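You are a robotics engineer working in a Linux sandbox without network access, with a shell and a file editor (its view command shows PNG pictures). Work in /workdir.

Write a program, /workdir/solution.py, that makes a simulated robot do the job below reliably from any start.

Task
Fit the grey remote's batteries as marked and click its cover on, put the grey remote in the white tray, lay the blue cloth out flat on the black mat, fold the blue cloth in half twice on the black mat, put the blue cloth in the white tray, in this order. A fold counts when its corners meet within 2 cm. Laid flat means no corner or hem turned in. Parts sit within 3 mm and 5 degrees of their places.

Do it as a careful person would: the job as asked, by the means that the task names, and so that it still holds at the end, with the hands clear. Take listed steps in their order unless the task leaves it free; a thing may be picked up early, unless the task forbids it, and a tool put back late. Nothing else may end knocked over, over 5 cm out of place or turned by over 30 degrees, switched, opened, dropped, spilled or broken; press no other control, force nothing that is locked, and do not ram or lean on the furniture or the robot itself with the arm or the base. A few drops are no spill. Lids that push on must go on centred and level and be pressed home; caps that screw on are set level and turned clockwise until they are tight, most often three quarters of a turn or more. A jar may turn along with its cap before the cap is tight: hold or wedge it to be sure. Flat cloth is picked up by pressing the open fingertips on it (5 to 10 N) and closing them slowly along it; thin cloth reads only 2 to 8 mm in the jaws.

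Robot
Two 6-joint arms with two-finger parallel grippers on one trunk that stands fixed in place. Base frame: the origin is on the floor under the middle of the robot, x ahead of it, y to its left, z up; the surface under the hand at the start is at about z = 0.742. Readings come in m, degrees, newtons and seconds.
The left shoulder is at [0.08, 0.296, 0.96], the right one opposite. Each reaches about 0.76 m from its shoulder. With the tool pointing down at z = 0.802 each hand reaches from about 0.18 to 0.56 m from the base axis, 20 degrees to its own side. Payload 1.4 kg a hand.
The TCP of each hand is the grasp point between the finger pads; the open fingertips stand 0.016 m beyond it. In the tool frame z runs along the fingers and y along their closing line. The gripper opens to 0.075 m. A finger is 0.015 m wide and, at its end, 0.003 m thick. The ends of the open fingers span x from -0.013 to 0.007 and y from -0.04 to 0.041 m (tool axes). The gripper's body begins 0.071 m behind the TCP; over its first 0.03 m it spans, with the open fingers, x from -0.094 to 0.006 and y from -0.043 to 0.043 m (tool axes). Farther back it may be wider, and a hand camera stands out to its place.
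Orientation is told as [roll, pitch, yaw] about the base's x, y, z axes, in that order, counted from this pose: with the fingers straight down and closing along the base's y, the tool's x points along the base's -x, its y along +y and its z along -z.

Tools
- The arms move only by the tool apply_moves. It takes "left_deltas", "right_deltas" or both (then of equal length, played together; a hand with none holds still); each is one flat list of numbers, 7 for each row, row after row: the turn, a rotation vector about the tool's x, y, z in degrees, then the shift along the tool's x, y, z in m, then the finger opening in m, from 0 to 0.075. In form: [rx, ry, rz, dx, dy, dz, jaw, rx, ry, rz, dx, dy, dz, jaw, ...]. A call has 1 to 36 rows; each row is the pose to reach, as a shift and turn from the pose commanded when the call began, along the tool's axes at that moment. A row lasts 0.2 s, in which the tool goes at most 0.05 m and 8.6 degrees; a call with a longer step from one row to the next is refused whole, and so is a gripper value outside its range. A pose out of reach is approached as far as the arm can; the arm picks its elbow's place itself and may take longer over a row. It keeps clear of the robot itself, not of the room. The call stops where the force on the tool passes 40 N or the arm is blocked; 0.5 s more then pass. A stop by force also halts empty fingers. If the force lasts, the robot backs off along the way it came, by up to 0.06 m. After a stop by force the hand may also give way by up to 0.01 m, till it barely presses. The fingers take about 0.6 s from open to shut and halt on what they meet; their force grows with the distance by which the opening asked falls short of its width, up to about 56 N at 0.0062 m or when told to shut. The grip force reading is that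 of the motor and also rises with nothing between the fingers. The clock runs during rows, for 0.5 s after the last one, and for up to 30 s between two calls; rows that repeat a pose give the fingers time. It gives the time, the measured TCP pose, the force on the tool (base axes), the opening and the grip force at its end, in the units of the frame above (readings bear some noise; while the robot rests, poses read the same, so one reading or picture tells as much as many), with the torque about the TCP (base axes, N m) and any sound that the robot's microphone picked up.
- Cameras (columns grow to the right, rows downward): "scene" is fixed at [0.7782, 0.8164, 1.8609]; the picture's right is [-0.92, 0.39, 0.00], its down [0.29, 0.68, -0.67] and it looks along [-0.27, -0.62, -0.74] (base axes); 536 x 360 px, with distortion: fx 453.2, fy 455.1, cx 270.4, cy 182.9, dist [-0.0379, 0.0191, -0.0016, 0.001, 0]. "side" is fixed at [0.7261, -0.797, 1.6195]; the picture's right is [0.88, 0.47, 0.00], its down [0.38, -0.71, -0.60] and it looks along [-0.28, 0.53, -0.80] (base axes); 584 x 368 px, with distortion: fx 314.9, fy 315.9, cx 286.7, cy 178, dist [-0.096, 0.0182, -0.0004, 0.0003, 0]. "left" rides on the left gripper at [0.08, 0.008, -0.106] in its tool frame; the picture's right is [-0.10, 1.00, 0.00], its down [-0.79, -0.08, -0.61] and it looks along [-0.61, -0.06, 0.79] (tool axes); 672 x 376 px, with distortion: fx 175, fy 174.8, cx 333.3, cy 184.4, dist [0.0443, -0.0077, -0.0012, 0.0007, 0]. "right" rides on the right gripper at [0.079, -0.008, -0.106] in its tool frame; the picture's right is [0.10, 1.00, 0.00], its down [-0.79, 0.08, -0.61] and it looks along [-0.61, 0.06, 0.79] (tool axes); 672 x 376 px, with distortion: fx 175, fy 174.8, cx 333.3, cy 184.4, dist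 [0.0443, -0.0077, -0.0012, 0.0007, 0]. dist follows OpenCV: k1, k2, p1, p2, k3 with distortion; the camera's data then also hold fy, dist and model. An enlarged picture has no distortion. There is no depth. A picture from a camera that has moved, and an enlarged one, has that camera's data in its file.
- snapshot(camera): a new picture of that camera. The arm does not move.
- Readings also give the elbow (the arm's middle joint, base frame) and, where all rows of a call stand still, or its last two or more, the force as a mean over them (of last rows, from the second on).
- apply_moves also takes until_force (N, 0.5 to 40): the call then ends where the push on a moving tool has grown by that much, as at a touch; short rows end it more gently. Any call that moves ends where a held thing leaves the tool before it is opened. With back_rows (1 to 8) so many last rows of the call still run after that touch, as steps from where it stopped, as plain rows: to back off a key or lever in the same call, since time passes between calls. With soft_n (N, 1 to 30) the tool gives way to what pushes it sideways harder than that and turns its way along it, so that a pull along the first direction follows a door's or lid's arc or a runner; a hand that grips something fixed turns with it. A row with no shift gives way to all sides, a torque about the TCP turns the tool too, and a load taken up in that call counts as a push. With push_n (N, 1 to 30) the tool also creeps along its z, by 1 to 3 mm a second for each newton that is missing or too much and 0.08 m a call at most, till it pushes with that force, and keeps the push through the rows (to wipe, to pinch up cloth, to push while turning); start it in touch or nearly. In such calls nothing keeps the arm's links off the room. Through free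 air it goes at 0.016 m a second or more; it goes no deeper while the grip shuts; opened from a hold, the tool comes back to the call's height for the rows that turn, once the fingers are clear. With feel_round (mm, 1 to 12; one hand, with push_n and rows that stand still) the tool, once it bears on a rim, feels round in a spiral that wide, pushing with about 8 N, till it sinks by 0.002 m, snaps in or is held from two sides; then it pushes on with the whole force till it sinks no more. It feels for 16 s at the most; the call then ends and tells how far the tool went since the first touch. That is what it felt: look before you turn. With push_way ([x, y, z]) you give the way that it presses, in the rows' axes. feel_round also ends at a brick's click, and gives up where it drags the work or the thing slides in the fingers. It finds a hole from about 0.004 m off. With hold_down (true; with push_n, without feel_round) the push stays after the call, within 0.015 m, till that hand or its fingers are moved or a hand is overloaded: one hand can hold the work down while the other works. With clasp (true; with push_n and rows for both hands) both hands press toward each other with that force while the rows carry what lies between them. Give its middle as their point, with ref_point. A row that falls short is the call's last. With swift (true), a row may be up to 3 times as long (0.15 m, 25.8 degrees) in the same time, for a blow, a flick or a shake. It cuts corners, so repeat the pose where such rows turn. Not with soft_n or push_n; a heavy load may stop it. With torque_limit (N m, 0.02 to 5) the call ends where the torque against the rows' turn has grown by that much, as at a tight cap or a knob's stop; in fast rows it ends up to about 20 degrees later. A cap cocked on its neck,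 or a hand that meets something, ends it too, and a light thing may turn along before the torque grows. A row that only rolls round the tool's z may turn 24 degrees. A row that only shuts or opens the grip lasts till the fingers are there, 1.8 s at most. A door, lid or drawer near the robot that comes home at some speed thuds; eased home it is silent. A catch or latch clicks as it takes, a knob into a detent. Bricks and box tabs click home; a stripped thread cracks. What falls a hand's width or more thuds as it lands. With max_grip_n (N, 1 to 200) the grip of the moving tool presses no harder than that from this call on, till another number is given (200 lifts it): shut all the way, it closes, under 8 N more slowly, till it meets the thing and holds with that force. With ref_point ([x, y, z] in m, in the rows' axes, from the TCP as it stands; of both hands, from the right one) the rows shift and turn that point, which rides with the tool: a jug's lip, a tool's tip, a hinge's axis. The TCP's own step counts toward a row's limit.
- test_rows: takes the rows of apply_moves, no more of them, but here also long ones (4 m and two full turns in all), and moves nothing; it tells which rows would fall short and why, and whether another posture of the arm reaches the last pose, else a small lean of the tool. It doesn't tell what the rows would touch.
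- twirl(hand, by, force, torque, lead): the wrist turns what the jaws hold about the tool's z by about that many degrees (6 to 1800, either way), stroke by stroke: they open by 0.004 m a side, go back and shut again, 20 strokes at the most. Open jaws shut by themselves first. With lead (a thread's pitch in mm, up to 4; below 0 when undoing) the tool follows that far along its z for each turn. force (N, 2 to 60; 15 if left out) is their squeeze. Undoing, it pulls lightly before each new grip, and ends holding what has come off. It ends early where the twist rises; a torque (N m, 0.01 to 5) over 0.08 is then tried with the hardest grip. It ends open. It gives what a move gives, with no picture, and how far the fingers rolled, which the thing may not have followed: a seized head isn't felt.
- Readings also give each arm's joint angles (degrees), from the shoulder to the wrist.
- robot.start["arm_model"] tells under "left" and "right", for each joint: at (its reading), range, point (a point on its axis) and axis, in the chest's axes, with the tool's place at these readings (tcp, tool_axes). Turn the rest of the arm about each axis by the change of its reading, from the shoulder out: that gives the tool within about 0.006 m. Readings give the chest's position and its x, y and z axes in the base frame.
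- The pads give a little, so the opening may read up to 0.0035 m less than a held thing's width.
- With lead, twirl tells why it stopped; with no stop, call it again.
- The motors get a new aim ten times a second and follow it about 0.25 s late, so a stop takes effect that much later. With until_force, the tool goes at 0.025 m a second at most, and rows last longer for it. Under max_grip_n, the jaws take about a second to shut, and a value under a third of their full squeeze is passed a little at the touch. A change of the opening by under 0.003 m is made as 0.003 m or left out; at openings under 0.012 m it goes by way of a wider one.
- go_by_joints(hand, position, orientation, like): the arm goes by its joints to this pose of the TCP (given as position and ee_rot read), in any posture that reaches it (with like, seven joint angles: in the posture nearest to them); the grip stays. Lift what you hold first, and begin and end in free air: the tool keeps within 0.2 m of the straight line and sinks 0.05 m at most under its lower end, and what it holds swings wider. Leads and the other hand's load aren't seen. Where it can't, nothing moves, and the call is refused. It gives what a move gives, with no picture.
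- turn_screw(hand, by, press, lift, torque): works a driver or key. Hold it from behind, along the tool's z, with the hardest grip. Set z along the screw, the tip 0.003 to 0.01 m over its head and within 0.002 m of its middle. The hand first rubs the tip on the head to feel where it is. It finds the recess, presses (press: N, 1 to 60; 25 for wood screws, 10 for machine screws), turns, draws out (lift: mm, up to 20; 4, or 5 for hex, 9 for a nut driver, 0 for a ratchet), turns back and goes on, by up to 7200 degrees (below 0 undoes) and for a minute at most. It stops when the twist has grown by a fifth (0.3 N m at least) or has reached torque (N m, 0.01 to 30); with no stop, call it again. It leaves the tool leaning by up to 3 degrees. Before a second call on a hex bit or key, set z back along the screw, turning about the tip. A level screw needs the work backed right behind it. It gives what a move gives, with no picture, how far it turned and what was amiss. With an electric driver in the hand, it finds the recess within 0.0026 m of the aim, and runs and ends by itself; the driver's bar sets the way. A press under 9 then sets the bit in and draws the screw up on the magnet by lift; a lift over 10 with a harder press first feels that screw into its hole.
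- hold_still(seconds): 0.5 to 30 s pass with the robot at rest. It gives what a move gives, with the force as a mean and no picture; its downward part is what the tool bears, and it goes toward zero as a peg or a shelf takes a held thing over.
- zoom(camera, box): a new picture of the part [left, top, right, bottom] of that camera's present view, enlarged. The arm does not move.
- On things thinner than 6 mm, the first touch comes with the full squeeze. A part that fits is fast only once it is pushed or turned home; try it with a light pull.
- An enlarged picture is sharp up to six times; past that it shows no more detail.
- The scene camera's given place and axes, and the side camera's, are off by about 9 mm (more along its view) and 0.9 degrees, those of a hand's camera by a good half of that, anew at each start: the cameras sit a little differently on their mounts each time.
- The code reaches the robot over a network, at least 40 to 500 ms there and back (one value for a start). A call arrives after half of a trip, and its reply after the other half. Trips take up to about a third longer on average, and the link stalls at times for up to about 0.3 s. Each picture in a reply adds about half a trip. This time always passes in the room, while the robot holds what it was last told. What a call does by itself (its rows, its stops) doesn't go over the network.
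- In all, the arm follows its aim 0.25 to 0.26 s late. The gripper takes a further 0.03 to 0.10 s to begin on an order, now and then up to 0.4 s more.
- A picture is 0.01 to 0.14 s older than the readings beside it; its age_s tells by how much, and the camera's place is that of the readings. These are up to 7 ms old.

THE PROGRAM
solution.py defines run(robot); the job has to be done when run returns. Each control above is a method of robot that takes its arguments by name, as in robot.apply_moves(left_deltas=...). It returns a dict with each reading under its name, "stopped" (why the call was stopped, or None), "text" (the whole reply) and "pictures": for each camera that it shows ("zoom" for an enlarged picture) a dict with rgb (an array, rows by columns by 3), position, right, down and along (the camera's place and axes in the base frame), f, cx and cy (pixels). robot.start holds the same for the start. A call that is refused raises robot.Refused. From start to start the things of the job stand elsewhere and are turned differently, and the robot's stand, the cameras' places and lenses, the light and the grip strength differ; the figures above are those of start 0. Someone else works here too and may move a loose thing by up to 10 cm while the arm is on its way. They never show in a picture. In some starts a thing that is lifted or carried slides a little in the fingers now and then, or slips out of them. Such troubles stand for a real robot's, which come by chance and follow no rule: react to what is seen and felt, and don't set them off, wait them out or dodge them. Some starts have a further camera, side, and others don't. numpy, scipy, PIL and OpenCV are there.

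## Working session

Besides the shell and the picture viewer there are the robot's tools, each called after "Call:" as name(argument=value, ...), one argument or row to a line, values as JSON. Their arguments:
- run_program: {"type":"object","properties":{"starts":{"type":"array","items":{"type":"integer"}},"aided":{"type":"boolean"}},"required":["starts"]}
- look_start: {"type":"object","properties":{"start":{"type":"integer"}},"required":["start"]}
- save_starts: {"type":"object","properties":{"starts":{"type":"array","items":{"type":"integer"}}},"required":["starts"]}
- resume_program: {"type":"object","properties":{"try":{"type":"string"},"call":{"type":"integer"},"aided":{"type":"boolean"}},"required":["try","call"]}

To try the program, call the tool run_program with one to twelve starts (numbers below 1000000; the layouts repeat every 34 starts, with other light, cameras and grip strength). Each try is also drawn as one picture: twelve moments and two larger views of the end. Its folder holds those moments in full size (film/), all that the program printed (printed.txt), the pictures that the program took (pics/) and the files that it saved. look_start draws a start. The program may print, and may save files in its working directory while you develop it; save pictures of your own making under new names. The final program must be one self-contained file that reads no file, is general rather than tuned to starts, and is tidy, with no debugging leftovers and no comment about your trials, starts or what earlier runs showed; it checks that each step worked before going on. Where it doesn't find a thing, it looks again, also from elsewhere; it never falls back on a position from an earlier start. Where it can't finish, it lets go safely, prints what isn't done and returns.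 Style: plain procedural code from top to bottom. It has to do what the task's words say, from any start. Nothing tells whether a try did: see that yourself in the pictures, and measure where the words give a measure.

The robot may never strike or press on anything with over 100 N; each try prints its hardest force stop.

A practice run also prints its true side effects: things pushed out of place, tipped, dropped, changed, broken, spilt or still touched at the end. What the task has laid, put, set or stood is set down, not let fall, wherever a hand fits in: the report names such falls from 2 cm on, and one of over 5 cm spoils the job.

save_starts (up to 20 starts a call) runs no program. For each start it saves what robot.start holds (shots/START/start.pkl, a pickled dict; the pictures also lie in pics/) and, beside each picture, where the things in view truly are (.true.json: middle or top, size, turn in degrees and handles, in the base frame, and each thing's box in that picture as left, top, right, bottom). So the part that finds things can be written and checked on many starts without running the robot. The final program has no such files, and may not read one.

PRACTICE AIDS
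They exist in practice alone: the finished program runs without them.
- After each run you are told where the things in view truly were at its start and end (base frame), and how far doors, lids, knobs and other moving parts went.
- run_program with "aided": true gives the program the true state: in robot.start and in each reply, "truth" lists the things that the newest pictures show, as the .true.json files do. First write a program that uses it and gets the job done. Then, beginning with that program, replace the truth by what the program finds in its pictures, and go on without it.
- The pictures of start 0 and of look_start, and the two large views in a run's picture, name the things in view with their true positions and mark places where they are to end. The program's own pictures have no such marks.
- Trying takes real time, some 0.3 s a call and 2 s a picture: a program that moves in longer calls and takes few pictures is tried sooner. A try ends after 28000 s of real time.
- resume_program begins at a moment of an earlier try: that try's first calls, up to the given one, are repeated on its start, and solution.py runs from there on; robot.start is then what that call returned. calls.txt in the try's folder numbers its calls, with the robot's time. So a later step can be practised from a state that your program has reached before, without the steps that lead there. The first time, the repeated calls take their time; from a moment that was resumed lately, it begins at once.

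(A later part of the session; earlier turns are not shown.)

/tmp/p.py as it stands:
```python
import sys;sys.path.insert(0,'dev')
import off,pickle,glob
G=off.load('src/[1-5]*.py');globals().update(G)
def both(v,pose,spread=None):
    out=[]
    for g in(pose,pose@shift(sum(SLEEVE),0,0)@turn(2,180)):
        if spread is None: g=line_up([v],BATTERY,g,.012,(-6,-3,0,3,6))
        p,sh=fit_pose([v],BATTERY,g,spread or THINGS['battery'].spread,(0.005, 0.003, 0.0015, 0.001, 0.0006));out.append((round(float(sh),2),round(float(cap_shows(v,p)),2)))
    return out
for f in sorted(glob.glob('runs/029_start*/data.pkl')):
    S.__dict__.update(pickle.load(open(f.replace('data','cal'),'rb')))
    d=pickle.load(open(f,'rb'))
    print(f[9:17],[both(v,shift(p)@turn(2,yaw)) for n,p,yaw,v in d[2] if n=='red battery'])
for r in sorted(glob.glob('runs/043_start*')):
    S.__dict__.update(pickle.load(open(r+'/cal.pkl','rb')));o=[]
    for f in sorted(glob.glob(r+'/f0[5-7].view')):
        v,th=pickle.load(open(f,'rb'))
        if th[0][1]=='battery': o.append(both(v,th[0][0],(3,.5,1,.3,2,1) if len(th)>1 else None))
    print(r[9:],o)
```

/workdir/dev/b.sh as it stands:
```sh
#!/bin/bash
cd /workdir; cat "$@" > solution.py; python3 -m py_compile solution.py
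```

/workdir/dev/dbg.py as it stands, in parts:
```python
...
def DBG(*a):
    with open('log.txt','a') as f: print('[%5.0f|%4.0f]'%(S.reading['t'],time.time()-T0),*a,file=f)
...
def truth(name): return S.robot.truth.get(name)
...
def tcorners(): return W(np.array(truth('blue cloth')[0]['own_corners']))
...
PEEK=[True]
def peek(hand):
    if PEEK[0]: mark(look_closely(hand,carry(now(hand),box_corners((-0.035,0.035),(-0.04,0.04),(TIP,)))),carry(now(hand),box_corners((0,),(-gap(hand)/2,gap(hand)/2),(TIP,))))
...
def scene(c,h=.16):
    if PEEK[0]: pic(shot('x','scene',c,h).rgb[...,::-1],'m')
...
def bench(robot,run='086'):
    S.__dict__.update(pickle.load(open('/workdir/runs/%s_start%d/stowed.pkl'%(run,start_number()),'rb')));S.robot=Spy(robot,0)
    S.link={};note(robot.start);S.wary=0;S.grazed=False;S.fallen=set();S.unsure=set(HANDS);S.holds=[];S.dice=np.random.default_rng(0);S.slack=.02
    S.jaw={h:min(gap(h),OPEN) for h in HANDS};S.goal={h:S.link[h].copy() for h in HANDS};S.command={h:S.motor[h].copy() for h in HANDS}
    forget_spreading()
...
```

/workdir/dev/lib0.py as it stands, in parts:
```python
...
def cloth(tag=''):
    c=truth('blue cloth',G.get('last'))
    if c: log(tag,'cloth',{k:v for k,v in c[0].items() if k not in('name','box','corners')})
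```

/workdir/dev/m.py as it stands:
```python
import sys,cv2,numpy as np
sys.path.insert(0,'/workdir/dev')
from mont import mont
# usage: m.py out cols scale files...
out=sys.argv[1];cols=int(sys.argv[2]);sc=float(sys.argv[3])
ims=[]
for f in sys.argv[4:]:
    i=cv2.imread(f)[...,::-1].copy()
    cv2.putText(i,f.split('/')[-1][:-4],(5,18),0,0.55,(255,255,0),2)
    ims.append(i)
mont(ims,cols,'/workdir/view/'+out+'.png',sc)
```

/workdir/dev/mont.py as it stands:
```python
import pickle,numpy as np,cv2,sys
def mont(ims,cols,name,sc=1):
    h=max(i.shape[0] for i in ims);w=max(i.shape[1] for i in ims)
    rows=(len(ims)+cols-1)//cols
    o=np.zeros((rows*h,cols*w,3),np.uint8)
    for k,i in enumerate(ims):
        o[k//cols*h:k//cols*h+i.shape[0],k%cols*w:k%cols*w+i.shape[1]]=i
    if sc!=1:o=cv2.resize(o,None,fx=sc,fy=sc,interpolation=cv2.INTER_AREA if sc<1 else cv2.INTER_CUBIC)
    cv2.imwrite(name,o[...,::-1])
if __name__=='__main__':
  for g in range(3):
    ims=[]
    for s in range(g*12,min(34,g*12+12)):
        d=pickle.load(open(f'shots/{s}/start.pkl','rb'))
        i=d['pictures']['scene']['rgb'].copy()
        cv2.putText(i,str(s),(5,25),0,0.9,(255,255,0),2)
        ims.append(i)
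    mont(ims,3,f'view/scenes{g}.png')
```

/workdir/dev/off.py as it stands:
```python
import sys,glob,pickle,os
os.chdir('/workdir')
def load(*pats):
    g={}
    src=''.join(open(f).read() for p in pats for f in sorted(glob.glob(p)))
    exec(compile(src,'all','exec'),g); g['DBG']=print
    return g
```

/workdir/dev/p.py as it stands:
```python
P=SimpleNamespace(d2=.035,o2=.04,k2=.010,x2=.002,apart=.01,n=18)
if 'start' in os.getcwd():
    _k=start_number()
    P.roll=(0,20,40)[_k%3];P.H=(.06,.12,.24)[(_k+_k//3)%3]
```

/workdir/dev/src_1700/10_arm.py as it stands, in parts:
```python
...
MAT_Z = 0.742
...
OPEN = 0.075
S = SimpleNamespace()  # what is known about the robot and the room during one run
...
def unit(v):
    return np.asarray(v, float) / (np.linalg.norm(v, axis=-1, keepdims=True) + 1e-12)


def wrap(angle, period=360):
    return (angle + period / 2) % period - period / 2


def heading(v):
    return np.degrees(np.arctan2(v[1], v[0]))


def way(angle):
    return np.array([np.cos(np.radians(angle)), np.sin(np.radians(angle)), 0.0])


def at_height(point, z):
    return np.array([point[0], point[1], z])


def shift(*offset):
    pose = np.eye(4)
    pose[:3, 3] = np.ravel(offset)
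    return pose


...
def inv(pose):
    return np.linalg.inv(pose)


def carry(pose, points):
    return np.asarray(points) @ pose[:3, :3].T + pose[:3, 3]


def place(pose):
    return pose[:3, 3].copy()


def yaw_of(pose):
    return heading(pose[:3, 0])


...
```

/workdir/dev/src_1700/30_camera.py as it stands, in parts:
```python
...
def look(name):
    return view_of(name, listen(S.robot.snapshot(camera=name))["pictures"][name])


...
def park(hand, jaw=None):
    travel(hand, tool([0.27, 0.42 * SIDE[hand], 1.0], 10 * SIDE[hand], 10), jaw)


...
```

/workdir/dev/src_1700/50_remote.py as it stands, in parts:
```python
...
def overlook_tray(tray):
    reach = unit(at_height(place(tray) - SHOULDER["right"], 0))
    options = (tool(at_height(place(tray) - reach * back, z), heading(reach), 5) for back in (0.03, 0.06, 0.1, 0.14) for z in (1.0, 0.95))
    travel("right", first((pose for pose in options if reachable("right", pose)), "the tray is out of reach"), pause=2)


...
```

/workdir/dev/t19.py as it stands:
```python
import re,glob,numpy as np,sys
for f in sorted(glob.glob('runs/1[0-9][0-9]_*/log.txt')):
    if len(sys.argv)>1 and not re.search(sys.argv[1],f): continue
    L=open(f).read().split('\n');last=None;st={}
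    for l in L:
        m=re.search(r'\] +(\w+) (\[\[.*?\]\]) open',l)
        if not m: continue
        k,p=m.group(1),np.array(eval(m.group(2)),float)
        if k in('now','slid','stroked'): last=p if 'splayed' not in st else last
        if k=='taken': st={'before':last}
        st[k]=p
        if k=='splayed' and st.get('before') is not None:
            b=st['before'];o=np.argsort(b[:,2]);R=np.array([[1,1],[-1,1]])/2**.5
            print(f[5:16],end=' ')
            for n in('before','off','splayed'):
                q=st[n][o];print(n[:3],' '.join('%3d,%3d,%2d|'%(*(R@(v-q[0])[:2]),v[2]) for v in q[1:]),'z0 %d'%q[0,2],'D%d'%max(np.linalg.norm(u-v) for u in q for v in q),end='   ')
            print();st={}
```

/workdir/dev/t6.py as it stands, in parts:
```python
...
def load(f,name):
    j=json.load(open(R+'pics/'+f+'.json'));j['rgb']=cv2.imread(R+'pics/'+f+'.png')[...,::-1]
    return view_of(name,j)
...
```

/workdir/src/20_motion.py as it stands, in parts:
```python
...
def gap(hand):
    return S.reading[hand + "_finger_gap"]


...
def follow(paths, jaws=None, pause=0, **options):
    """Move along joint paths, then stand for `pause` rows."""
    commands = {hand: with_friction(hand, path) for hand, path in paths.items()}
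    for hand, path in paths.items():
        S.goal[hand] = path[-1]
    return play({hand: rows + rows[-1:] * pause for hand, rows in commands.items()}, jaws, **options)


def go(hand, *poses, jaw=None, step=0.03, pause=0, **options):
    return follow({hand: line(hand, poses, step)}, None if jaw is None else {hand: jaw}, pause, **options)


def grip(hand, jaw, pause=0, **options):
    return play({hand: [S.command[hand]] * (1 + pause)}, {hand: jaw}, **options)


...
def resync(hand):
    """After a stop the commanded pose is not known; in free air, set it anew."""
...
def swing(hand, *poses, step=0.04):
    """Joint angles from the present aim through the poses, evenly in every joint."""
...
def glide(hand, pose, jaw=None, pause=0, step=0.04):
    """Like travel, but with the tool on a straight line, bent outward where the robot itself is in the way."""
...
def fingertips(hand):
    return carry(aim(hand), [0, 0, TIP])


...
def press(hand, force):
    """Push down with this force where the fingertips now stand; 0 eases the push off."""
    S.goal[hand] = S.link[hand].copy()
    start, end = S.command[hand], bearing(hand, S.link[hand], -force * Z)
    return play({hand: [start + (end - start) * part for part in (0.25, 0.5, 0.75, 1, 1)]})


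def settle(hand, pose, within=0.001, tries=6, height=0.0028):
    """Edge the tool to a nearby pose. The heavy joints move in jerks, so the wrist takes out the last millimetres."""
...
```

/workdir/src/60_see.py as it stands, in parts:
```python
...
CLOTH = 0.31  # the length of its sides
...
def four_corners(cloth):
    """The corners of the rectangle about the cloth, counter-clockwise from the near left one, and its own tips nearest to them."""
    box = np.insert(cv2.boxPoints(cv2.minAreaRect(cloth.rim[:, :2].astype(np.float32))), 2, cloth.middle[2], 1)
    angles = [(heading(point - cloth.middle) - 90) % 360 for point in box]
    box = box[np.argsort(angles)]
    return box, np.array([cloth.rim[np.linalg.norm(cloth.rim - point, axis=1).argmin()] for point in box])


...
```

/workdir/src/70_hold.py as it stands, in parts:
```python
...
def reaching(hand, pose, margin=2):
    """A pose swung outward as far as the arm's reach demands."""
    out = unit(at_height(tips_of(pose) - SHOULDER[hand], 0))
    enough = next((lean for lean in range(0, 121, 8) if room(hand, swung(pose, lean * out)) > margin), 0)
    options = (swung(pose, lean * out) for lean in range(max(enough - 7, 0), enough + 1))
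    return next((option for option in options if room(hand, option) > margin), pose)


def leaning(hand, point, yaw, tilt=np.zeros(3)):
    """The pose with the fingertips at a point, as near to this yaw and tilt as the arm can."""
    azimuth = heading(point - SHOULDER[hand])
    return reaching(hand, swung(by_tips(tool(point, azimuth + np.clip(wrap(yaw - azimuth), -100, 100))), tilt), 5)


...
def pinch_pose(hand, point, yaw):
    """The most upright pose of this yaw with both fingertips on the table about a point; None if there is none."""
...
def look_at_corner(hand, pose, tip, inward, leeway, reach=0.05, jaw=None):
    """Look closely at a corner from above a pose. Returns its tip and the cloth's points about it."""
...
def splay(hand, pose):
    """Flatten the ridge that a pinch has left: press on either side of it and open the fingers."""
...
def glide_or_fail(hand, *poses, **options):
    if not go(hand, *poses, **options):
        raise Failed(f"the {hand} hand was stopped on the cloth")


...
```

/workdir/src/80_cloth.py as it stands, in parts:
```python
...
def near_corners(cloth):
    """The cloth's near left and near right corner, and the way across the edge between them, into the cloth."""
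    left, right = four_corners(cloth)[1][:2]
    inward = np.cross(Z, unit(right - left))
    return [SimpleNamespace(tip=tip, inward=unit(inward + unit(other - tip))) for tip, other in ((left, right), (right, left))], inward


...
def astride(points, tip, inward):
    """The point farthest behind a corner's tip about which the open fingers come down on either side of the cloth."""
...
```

View /workdir/view/a.png

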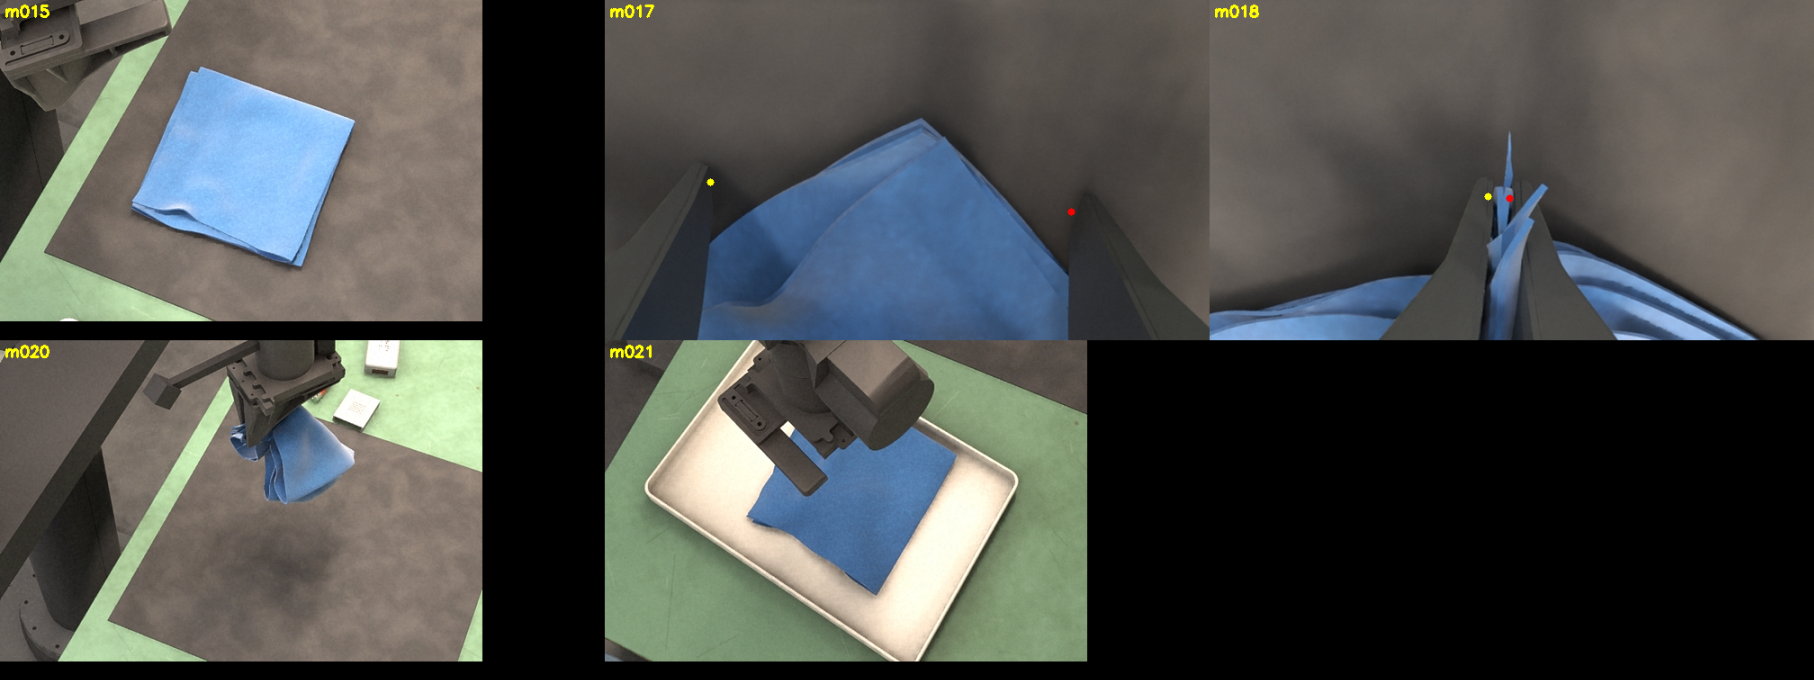

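```bash
cd /workdir
cat > dev/x.py <<'E'
def popq():
    L=open('/workdir/dev/queue.txt').read().split('\n');open('/workdir/dev/queue.txt','w').write('\n'.join(L[1:]));DBG('SETTING',L[0]);P.__dict__.update(eval('dict(%s)'%L[0]))
ORDER=[]
def td(tag):
    look('scene');p=tcorners()*1000-[0,0,742]
    if not ORDER: ORDER.extend(np.argsort(p[:,2]))
    q=p[ORDER];R=np.array([way(P.diag)[:2],way(P.diag+90)[:2]])
    DBG('%8s'%tag,' '.join('%3d,%3d,%2d|'%(*(R@(v-q[0])[:2]),v[2]) for v in q[1:]),'z0 %d'%q[0,2],'D%d'%max(np.linalg.norm(u-v) for u in q for v in q),'at',np.round(q[0,:2]),'top',round(truth('blue cloth')[0]['top_z']*1000-742))
def beak(hand,pose,shut):
    up=lambda h:reaching(hand,shift(0,0,h)@pose)
    glide(hand,up(.06),OPEN);go(hand,up(.012),step=.012,pause=1);settle(hand,up(.012),.002,2,.004)
    go(hand,up(-.003),step=.005,pause=1);press(hand,P.F);log=[]
    for jaw in (*np.arange(OPEN-.008,shut+.004,-.008),shut,shut):
        grip(hand,jaw,max_grip_n=200);log.append('%.1f/%d'%(gap(hand)*1000,S.reading[hand+'_finger_force']))
    press(hand,0);go(hand,up(.012),step=.006);resync(hand);peek(hand);DBG('  beak',*log[-5:],'then %.1f/%d'%(gap(hand)*1000,S.reading[hand+'_finger_force']))
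def stow2(cloth):
    def held(point, height, lean=0):
        return leaning("right", at_height(point, MAT_Z + height), diagonal, lean * way(diagonal))
    (_, corner), inward = near_corners(cloth)
    P.diag=diagonal = heading(corner.inward);td('before');park('left')
    tip, points = look_at_corner("right", held(corner.tip + 0.024 * corner.inward, 0), corner.tip, corner.inward, 0.02, 0.07, OPEN)
    beak("right", pinch_pose("right", astride(points, tip, corner.inward), diagonal), P.shut)
    S.holds = ["right"];start = fingertips("right"); td('taken')
    depth = (start - tip) @ corner.inward;length = CLOTH / np.sqrt(2) - depth
    tray = S.place["tray"]
    if P.mode=='stay': end=start
    else:
        new = 45 + wrap(yaw_of(tray), 180)
        end = carry(tray, [-0.033 * np.sign(carry(inv(tray), place(S.place["remote"]))[0]), 0, 0]) - (length - depth) / 2 * way(new) + 0.006 * Y
    if P.mode=='hang':
        go("right", held(start + 0.02 * corner.inward, 0.05,P.lean/4), held(start + 0.045 * corner.inward, 0.09,P.lean/2),held(cloth.middle, 0.24,P.lean), step=0.018)
        P.diag=diagonal=new;td('hung');scene(at_height(cloth.middle, .87))
        follow({"right": swing("right", held(end + length * way(diagonal), 0.24,P.lean))}, pause=2)
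        go("right", held(end + length * way(diagonal), length + 0.01,P.lean), held(end + 0.04 * way(diagonal), 0.075, max(P.lean/2,15)),held(end, 0.014), step=0.012, pause=1)
    td('placed')
    S.holds = []
    grip("right", 0.03, pause=2);peek('right')
    glide_or_fail("right", held(end, 0.06), step=0.012); td('off');peek('right')
    splay("right", held(end + 0.026 * way(diagonal), -0.001)); td('splayed');peek('right')
@guard
def run(robot):
    bench(robot,'107');PEEK[0]=True;P.__dict__.update(shut=0,mode='hang',lean=0,F=8);popq()
    stow2(pickle.load(open('/workdir/runs/127_start71/s014.sv','rb'))[0])
E
printf "mode='stay'\nshut=.01\nshut=.01,lean=45\n" > dev/queue.txt; dev/b.sh src/[1-9]*.py dev/dbg.py dev/p.py dev/x.py; sed -n 413,417p runs/127_start71/calls.txt; head -3 runs/127_start71/calls.txt
```

```text
413 593.3 s zoom
414 593.5 s zoom
415 594.0 s snapshot
416 594.2 s zoom
417 596.8 s apply_moves
1 0.8 s go_by_joints
2 1.6 s go_by_joints
3 4.7 s apply_moves
```

Call:
resume_program(
  try="127_start71",
  call=415,
  aided=true,
)

```text
start 71: the program ran to its end; ended at 638 s after 39 calls; force stops 0; side effects: none; picture: runs/128_start71/film.png
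truly, at the start (base frame, m): grey remote middle [0.436, 0.326, 0.751], turned -77.0 degrees; red battery middle [0.387, 0.179, 0.747], turned -101.0 degrees; red battery middle [0.33, 0.211, 0.747], turned 83.0 degrees; battery cover middle [0.448, 0.161, 0.747], turned 85.0 degrees; white tray top [0.464, -0.469, 0.744], turned -98.0 degrees; blue cloth middle [0.659, 0.265, 0.759], its own corners [[0.579, 0.303, 0.741], [0.588, 0.209, 0.741], [0.729, 0.256, 0.741], [0.651, 0.355, 0.741]], 25% lying open; black mat top [0.486, -0.08, 0.742], turned -90.0 degrees; battery rest middle [0.319, 0.3, 0.745], turned -90.0 degrees
truly, at the end (base frame, m): grey remote middle [0.436, 0.326, 0.751], turned -77.0 degrees; red battery middle [0.387, 0.179, 0.747], turned -101.0 degrees; red battery middle [0.33, 0.211, 0.747], turned 83.0 degrees; battery cover middle [0.448, 0.161, 0.747], turned 85.0 degrees; white tray top [0.464, -0.469, 0.744], turned -98.0 degrees; blue cloth middle [0.394, -0.148, 0.748], its own corners [[0.326, -0.22, 0.751], [0.328, -0.226, 0.757], [0.353, -0.225, 0.764], [0.335, -0.224, 0.743]], 25% lying open; black mat top [0.486, -0.08, 0.742], turned -90.0 degrees; battery rest middle [0.319, 0.3, 0.745], turned -90.0 degrees; white tray middle [0.464, -0.469, 0.752], turned -98.0 degrees
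```

Call:
resume_program(
  try="127_start71",
  call=415,
  aided=true,
)

```text
start 71: the program ran to its end; ended at 650 s after 43 calls; force stops 0; side effects: none; picture: runs/129_start71/film.png
truly, at the start (base frame, m): grey remote middle [0.436, 0.326, 0.751], turned -77.0 degrees; red battery middle [0.387, 0.179, 0.747], turned -101.0 degrees; red battery middle [0.33, 0.211, 0.747], turned 83.0 degrees; battery cover middle [0.448, 0.161, 0.747], turned 85.0 degrees; white tray top [0.464, -0.469, 0.744], turned -98.0 degrees; blue cloth middle [0.659, 0.265, 0.759], its own corners [[0.579, 0.303, 0.741], [0.588, 0.209, 0.741], [0.729, 0.256, 0.741], [0.651, 0.355, 0.741]], 25% lying open; black mat top [0.486, -0.08, 0.742], turned -90.0 degrees; battery rest middle [0.319, 0.3, 0.745], turned -90.0 degrees
truly, at the end (base frame, m): grey remote middle [0.436, 0.326, 0.751], turned -77.0 degrees; red battery middle [0.387, 0.179, 0.747], turned -101.0 degrees; red battery middle [0.33, 0.211, 0.747], turned 83.0 degrees; battery cover middle [0.448, 0.161, 0.747], turned 85.0 degrees; white tray top [0.464, -0.469, 0.744], turned -98.0 degrees; blue cloth middle [0.496, -0.401, 0.76], its own corners [[0.395, -0.515, 0.754], [0.391, -0.508, 0.75], [0.442, -0.341, 0.741], [0.457, -0.327, 0.753]], 29% lying open; black mat top [0.486, -0.08, 0.742], turned -90.0 degrees; white tray middle [0.464, -0.469, 0.752], turned -98.0 degrees; round lens middle [0.386, -0.755, 0.758], turned -90.0 degrees; round lens middle [0.336, -0.755, 0.758], turned -90.0 degrees; battery rest middle [0.319, 0.3, 0.745], turned -90.0 degrees; round lens middle [0.386, -0.795, 0.758], turned -90.0 degrees; round lens middle [0.336, -0.795, 0.758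], turned -90.0 degrees; round lens middle [0.386, -0.835, 0.758], turned -90.0 degrees; round lens middle [0.336, -0.835, 0.758], turned -90.0 degrees; small white reflector middle [0.526, -0.845, 0.749], turned -90.0 degrees
```

Call:
resume_program(
  try="127_start71",
  call=415,
  aided=true,
)

```text
start 71: the program ran to its end; ended at 650 s after 43 calls; force stops 0; side effects: none; picture: runs/130_start71/film.png
truly, at the start (base frame, m): grey remote middle [0.436, 0.326, 0.751], turned -77.0 degrees; red battery middle [0.387, 0.179, 0.747], turned -101.0 degrees; red battery middle [0.33, 0.211, 0.747], turned 83.0 degrees; battery cover middle [0.448, 0.161, 0.747], turned 85.0 degrees; white tray top [0.464, -0.469, 0.744], turned -98.0 degrees; blue cloth middle [0.659, 0.265, 0.759], its own corners [[0.579, 0.303, 0.741], [0.588, 0.209, 0.741], [0.729, 0.256, 0.741], [0.651, 0.355, 0.741]], 25% lying open; black mat top [0.486, -0.08, 0.742], turned -90.0 degrees; battery rest middle [0.319, 0.3, 0.745], turned -90.0 degrees
truly, at the end (base frame, m): grey remote middle [0.436, 0.326, 0.751], turned -77.0 degrees; red battery middle [0.387, 0.179, 0.747], turned -101.0 degrees; red battery middle [0.33, 0.211, 0.747], turned 83.0 degrees; battery cover middle [0.448, 0.161, 0.747], turned 85.0 degrees; white tray top [0.464, -0.469, 0.744], turned -98.0 degrees; blue cloth middle [0.476, -0.468, 0.754], its own corners [[0.392, -0.527, 0.749], [0.394, -0.527, 0.748], [0.403, -0.529, 0.749], [0.419, -0.511, 0.745]], 24% lying open; black mat top [0.486, -0.08, 0.742], turned -90.0 degrees; white tray middle [0.464, -0.469, 0.752], turned -98.0 degrees; round lens middle [0.386, -0.755, 0.758], turned -90.0 degrees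; round lens middle [0.336, -0.755, 0.758], turned -90.0 degrees; battery rest middle [0.319, 0.3, 0.745], turned -90.0 degrees; round lens middle [0.386, -0.795, 0.758], turned -90.0 degrees; round lens middle [0.336, -0.795, 0.758], turned -90.0 degrees; round lens middle [0.386, -0.835, 0.758], turned -90.0 degrees; round lens middle [0.336, -0.835, 0.758], turned -90.0 degrees; small white reflector middle [0.526, -0.845, 0.749], turned -90.0 degrees
```

```bash
cd /workdir; F=""; for r in 128 129 130; do cut -c13-200 runs/${r}_start71/log.txt | grep -v -E ">>"; F="$F $(ls runs/${r}_start71/m*.png | tail -5)"; done; python3 dev/m.py a 5 0.55 $F
```

```text
 SETTING mode='stay'
   before  -7, -3, 8|  -4,  0,11|  -5, -3,12| z0 1 D13 at [ 332. -214.] top 16
   beak 25.5/0 17.8/1 10.4/2 4.4/58 4.4/58 then 4.4/58
    taken  11,  0,40|  -3,  0,40|   0,  0,40| z0 15 D27 at [ 339. -215.] top 56
   placed  11,  0,40|  -3,  0,40|   0,  0,40| z0 15 D27 at [ 339. -215.] top 56
      off   7,  0,38|  -7,  9,35|  -4,  6,36| z0 5 D33 at [ 340. -217.] top 45
  splayed  10,-14,22|  -2,  9, 9|  -6,  4,15| z0 1 D30 at [ 337. -221.] top 25
 SETTING shut=.01
   before  -7, -3, 8|  -4,  0,11|  -5, -3,12| z0 1 D13 at [ 332. -214.] top 16
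   beak 33.7/0 25.9/0 17.4/1 13.3/0 9.2/2 then 9.2/1
    taken  10, -5,40|  -3,  0,42|   0,  0,40| z0 20 D23 at [ 338. -213.] top 56
     hung   0,-52,11|  87,-15,274|  85,-17,272| z0 1 D287 at [ 317. -178.] top 275
   placed -20, -2,-1| -141,-132,44| -154,-132,34| z0 12 D204 at [ 460. -324.] top 55
      off -20, -2,-1| -161,-135,20| -163,-131,10| z0 12 D211 at [ 460. -324.] top 52
  splayed -20, -2,-1| -162,-112,12| -161,-104, 8| z0 11 D197 at [ 459. -323.] top 52
 SETTING shut=.01,lean=45
   before  -7, -3, 8|  -4,  0,11|  -5, -3,12| z0 1 D13 at [ 332. -214.] top 16
   beak 32.6/0 26.6/1 17.0/0 9.6/2 9.6/1 then 9.6/0
    taken   3, -2,39| -10,  2,48|  -6,  1,47| z0 14 D35 at [ 344. -212.] top 59
     hung -12, -5,257| -29, -1,254| -26, -2,255| z0 235 D35 at [ 396. -145.] top 296
   placed   0,  0,36| -13,  6,45| -11,  4,43| z0 3 D44 at [ 427. -522.] top 55
      off -11, -3,22| -23,  3,21| -20,  1,21| z0 3 D29 at [ 432. -528.] top 43
  splayed -23, -4, 7| -31,  3, 7| -29,  2, 6| z0 3 D31 at [ 422. -508.] top 33
```

View /workdir/view/a.png

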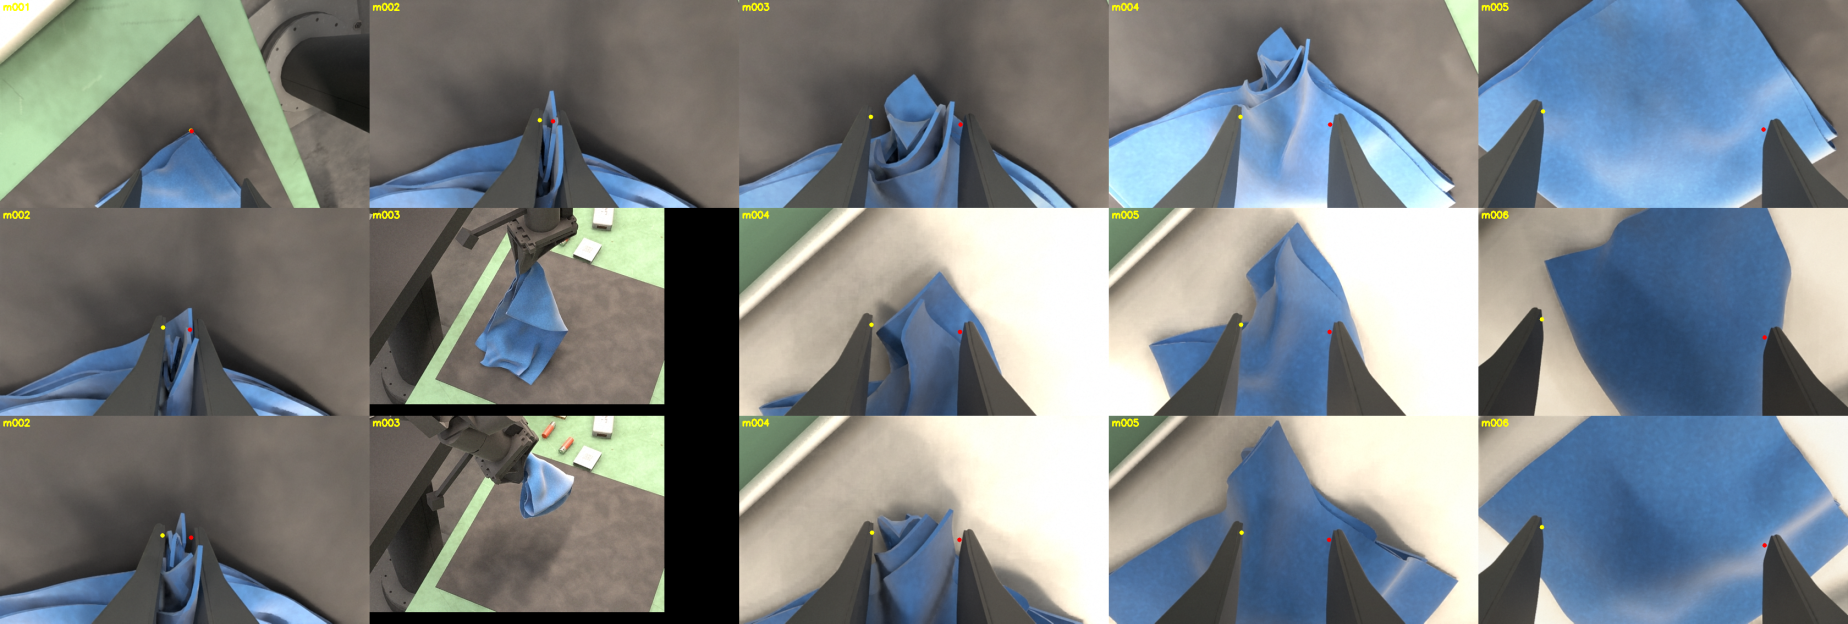

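```bash
cd /workdir
python3 - <<'E'
s=open('dev/x.py').read()
a=s.index('def stow2');b=s.index('@guard')
s=s[:a]+'''def stow2(cloth):
    def held(point, height, lean=0):
        return leaning("right", at_height(point, MAT_Z + height), diagonal, lean * way(diagonal))
    tips=four_corners(cloth)[1];out=unit(tips[2]-tips[0])
    diagonal = heading(out);P.diag=diagonal+90;td('before');park('left')
    tip, points = look_at_corner("right", held(tips[2] - 0.024 * out, 0), tips[2], -out, 0.02, 0.07, OPEN)
    beak("right", pinch_pose("right", astride(points, tip, -out), diagonal), 0)
    S.holds = ["right"];start = fingertips("right"); td('taken')
    depth = (tip-start) @ out;length = CLOTH / np.sqrt(2) - depth
    tray = S.place["tray"]
    new = -45 + wrap(yaw_of(tray), 180)
    end = carry(tray, [-0.015 * np.sign(carry(inv(tray), place(S.place["remote"]))[0]), 0, 0]) + (length - depth) / 2 * way(new)
    if P.mode=='hang':
        go("right", held(start - 0.02 * out, 0.05,P.lean/4), held(start - 0.045 * out, 0.09,P.lean/2),held(cloth.middle, 0.24,P.lean), step=0.018)
        diagonal=new;P.diag=diagonal+90;td('hung');scene(at_height(cloth.middle, .87))
        follow({"right": swing("right", held(end - length * way(diagonal), 0.24,P.lean))}, pause=2)
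        go("right", held(end - length * way(diagonal), length + 0.01,P.lean), held(end - 0.1 * way(diagonal), 0.15, P.lean), step=0.012);scene(at_height(end-.1*way(diagonal), .8));td('half')
        go("right", held(end - 0.04 * way(diagonal), 0.075, P.lean/2),held(end, 0.014), step=0.012, pause=1)
    else:
        go("right", held(start, P.H,P.lean), step=0.015);td('hung');scene(at_height(cloth.middle, .8))
        diagonal=new;P.diag=diagonal+90
        go("right", held(end - P.leg * way(diagonal), P.H,P.lean), step=0.015);td('half');scene(at_height(end-.2*way(diagonal), .8))
        go("right", held(end - 0.04 * way(diagonal), min(P.H,0.075), P.lean),held(end, 0.014), step=0.012, pause=1)
    td('placed');scene(end-.09*way(diagonal))
    S.holds = []
    grip("right", 0.03, pause=2)
    glide_or_fail("right", held(end, 0.06), step=0.012); td('off')
    overlook_tray(S.place["tray"]); scene(end - .08 * way(diagonal), .14)
'''+s[b:]
open('dev/x.py','w').write(s)
E
printf "lean=40\nmode='tow',H=.07,lean=20,leg=.16\n" > dev/queue.txt; dev/b.sh src/[1-9]*.py dev/dbg.py dev/p.py dev/x.py
```

```text
(no output)
```

Call:
resume_program(
  try="127_start71",
  call=415,
  aided=true,
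)

```text
start 71: the program ran to its end; ended at 645 s after 41 calls; force stops 0; side effects: none; picture: runs/131_start71/film.png
truly, at the start (base frame, m): grey remote middle [0.436, 0.326, 0.751], turned -77.0 degrees; red battery middle [0.387, 0.179, 0.747], turned -101.0 degrees; red battery middle [0.33, 0.211, 0.747], turned 83.0 degrees; battery cover middle [0.448, 0.161, 0.747], turned 85.0 degrees; white tray top [0.464, -0.469, 0.744], turned -98.0 degrees; blue cloth middle [0.659, 0.265, 0.759], its own corners [[0.579, 0.303, 0.741], [0.588, 0.209, 0.741], [0.729, 0.256, 0.741], [0.651, 0.355, 0.741]], 25% lying open; black mat top [0.486, -0.08, 0.742], turned -90.0 degrees; battery rest middle [0.319, 0.3, 0.745], turned -90.0 degrees
truly, at the end (base frame, m): grey remote middle [0.436, 0.326, 0.751], turned -77.0 degrees; red battery middle [0.387, 0.179, 0.747], turned -101.0 degrees; red battery middle [0.33, 0.211, 0.747], turned 83.0 degrees; battery cover middle [0.448, 0.161, 0.747], turned 85.0 degrees; white tray top [0.464, -0.469, 0.744], turned -98.0 degrees; blue cloth middle [0.48, -0.473, 0.752], its own corners [[0.431, -0.505, 0.745], [0.452, -0.514, 0.745], [0.452, -0.501, 0.745], [0.498, -0.474, 0.745]], 24% lying open; black mat top [0.486, -0.08, 0.742], turned -90.0 degrees; white tray middle [0.464, -0.469, 0.752], turned -98.0 degrees; battery rest middle [0.319, 0.3, 0.745], turned -90.0 degrees; round lens middle [0.386, -0.755, 0.758], turned -90.0 degrees; round lens middle [0.336, -0.755, 0.758], turned -90.0 degrees; round lens middle [0.386, -0.795, 0.758], turned -90.0 degrees; round lens middle [0.336, -0.795, 0.758], turned -90.0 degrees; round lens middle [0.386, -0.835, 0.758], turned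 -90.0 degrees; round lens middle [0.336, -0.835, 0.758], turned -90.0 degrees; small white reflector middle [0.526, -0.845, 0.749], turned -90.0 degrees
```

Call:
resume_program(
  try="127_start71",
  call=415,
  aided=true,
)

```text
start 71: the program ran to its end; ended at 643 s after 41 calls; force stops 0; side effects: none; picture: runs/132_start71/film.png
truly, at the start (base frame, m): grey remote middle [0.436, 0.326, 0.751], turned -77.0 degrees; red battery middle [0.387, 0.179, 0.747], turned -101.0 degrees; red battery middle [0.33, 0.211, 0.747], turned 83.0 degrees; battery cover middle [0.448, 0.161, 0.747], turned 85.0 degrees; white tray top [0.464, -0.469, 0.744], turned -98.0 degrees; blue cloth middle [0.659, 0.265, 0.759], its own corners [[0.579, 0.303, 0.741], [0.588, 0.209, 0.741], [0.729, 0.256, 0.741], [0.651, 0.355, 0.741]], 25% lying open; black mat top [0.486, -0.08, 0.742], turned -90.0 degrees; battery rest middle [0.319, 0.3, 0.745], turned -90.0 degrees
truly, at the end (base frame, m): grey remote middle [0.436, 0.326, 0.751], turned -77.0 degrees; red battery middle [0.387, 0.179, 0.747], turned -101.0 degrees; red battery middle [0.33, 0.211, 0.747], turned 83.0 degrees; battery cover middle [0.448, 0.161, 0.747], turned 85.0 degrees; white tray top [0.464, -0.469, 0.744], turned -98.0 degrees; blue cloth middle [0.492, -0.46, 0.752], its own corners [[0.456, -0.452, 0.745], [0.459, -0.459, 0.746], [0.474, -0.437, 0.745], [0.476, -0.429, 0.745]], 22% lying open; black mat top [0.486, -0.08, 0.742], turned -90.0 degrees; white tray middle [0.464, -0.469, 0.752], turned -98.0 degrees; battery rest middle [0.319, 0.3, 0.745], turned -90.0 degrees; round lens middle [0.386, -0.755, 0.758], turned -90.0 degrees; round lens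 middle [0.336, -0.755, 0.758], turned -90.0 degrees; round lens middle [0.386, -0.795, 0.758], turned -90.0 degrees; round lens middle [0.336, -0.795, 0.758], turned -90.0 degrees; round lens middle [0.386, -0.835, 0.758], turned -90.0 degrees; round lens middle [0.336, -0.835, 0.758], turned -90.0 degrees; small white reflector middle [0.526, -0.845, 0.749], turned -90.0 degrees
```

```bash
cd /workdir; F=""; for r in 131 132; do cut -c13-200 runs/${r}_start71/log.txt | grep -v -E ">>"; F="$F $(ls runs/${r}_start71/m*.png | tail -5)"; done; python3 dev/m.py a 5 0.62 $F
```

```text
 SETTING lean=40
   before  -7, -3, 8|  -4,  0,11|  -5, -3,12| z0 1 D13 at [ 332. -214.] top 16
   beak 25.5/0 17.8/0 10.4/0 3.7/57 3.7/57 then 3.7/58
    taken  -9, -2, 6|  -9,  1, 8|  -9, -2, 8| z0 1 D12 at [ 348. -217.] top 40
     hung -22, -8,136| -33, -2,134| -33, -9,140| z0 138 D35 at [ 419. -153.] top 268
     half -34, -6,33| -45,  0,32| -46, -6,36| z0 35 D46 at [ 481. -450.] top 171
   placed -52,  5, 3| -73, 17, 3| -57, -5, 3| z0 4 D75 at [ 501. -470.] top 39
      off -52,  6, 3| -72, 15, 3| -60, -4, 3| z0 3 D73 at [ 501. -470.] top 32
 SETTING mode='tow',H=.07,lean=20,leg=.16
   before  -7, -3, 8|  -4,  0,11|  -5, -3,12| z0 1 D13 at [ 332. -214.] top 16
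   beak 27.4/0 17.4/0 11.5/0 4.1/57 4.1/58 then 4.1/57
    taken  -4, -9, 4|  -6,  0, 7|  -4, -8, 7| z0 1 D11 at [ 346. -217.] top 42
     hung  -1, -9, 5|  -7,  0, 2|  -4, -8, 6| z0 1 D11 at [ 374. -221.] top 98
     half  -7, -3,-1| -27,  4,-1| -32, -1, 3| z0 -1 D32 at [ 411. -308.] top 93
   placed  -6, -5, 3| -29, -6, 3| -30,-14, 4| z0 3 D34 at [ 478. -425.] top 36
      off  -6, -5, 3| -29, -6, 3| -31,-13, 4| z0 3 D34 at [ 478. -425.] top 30
```

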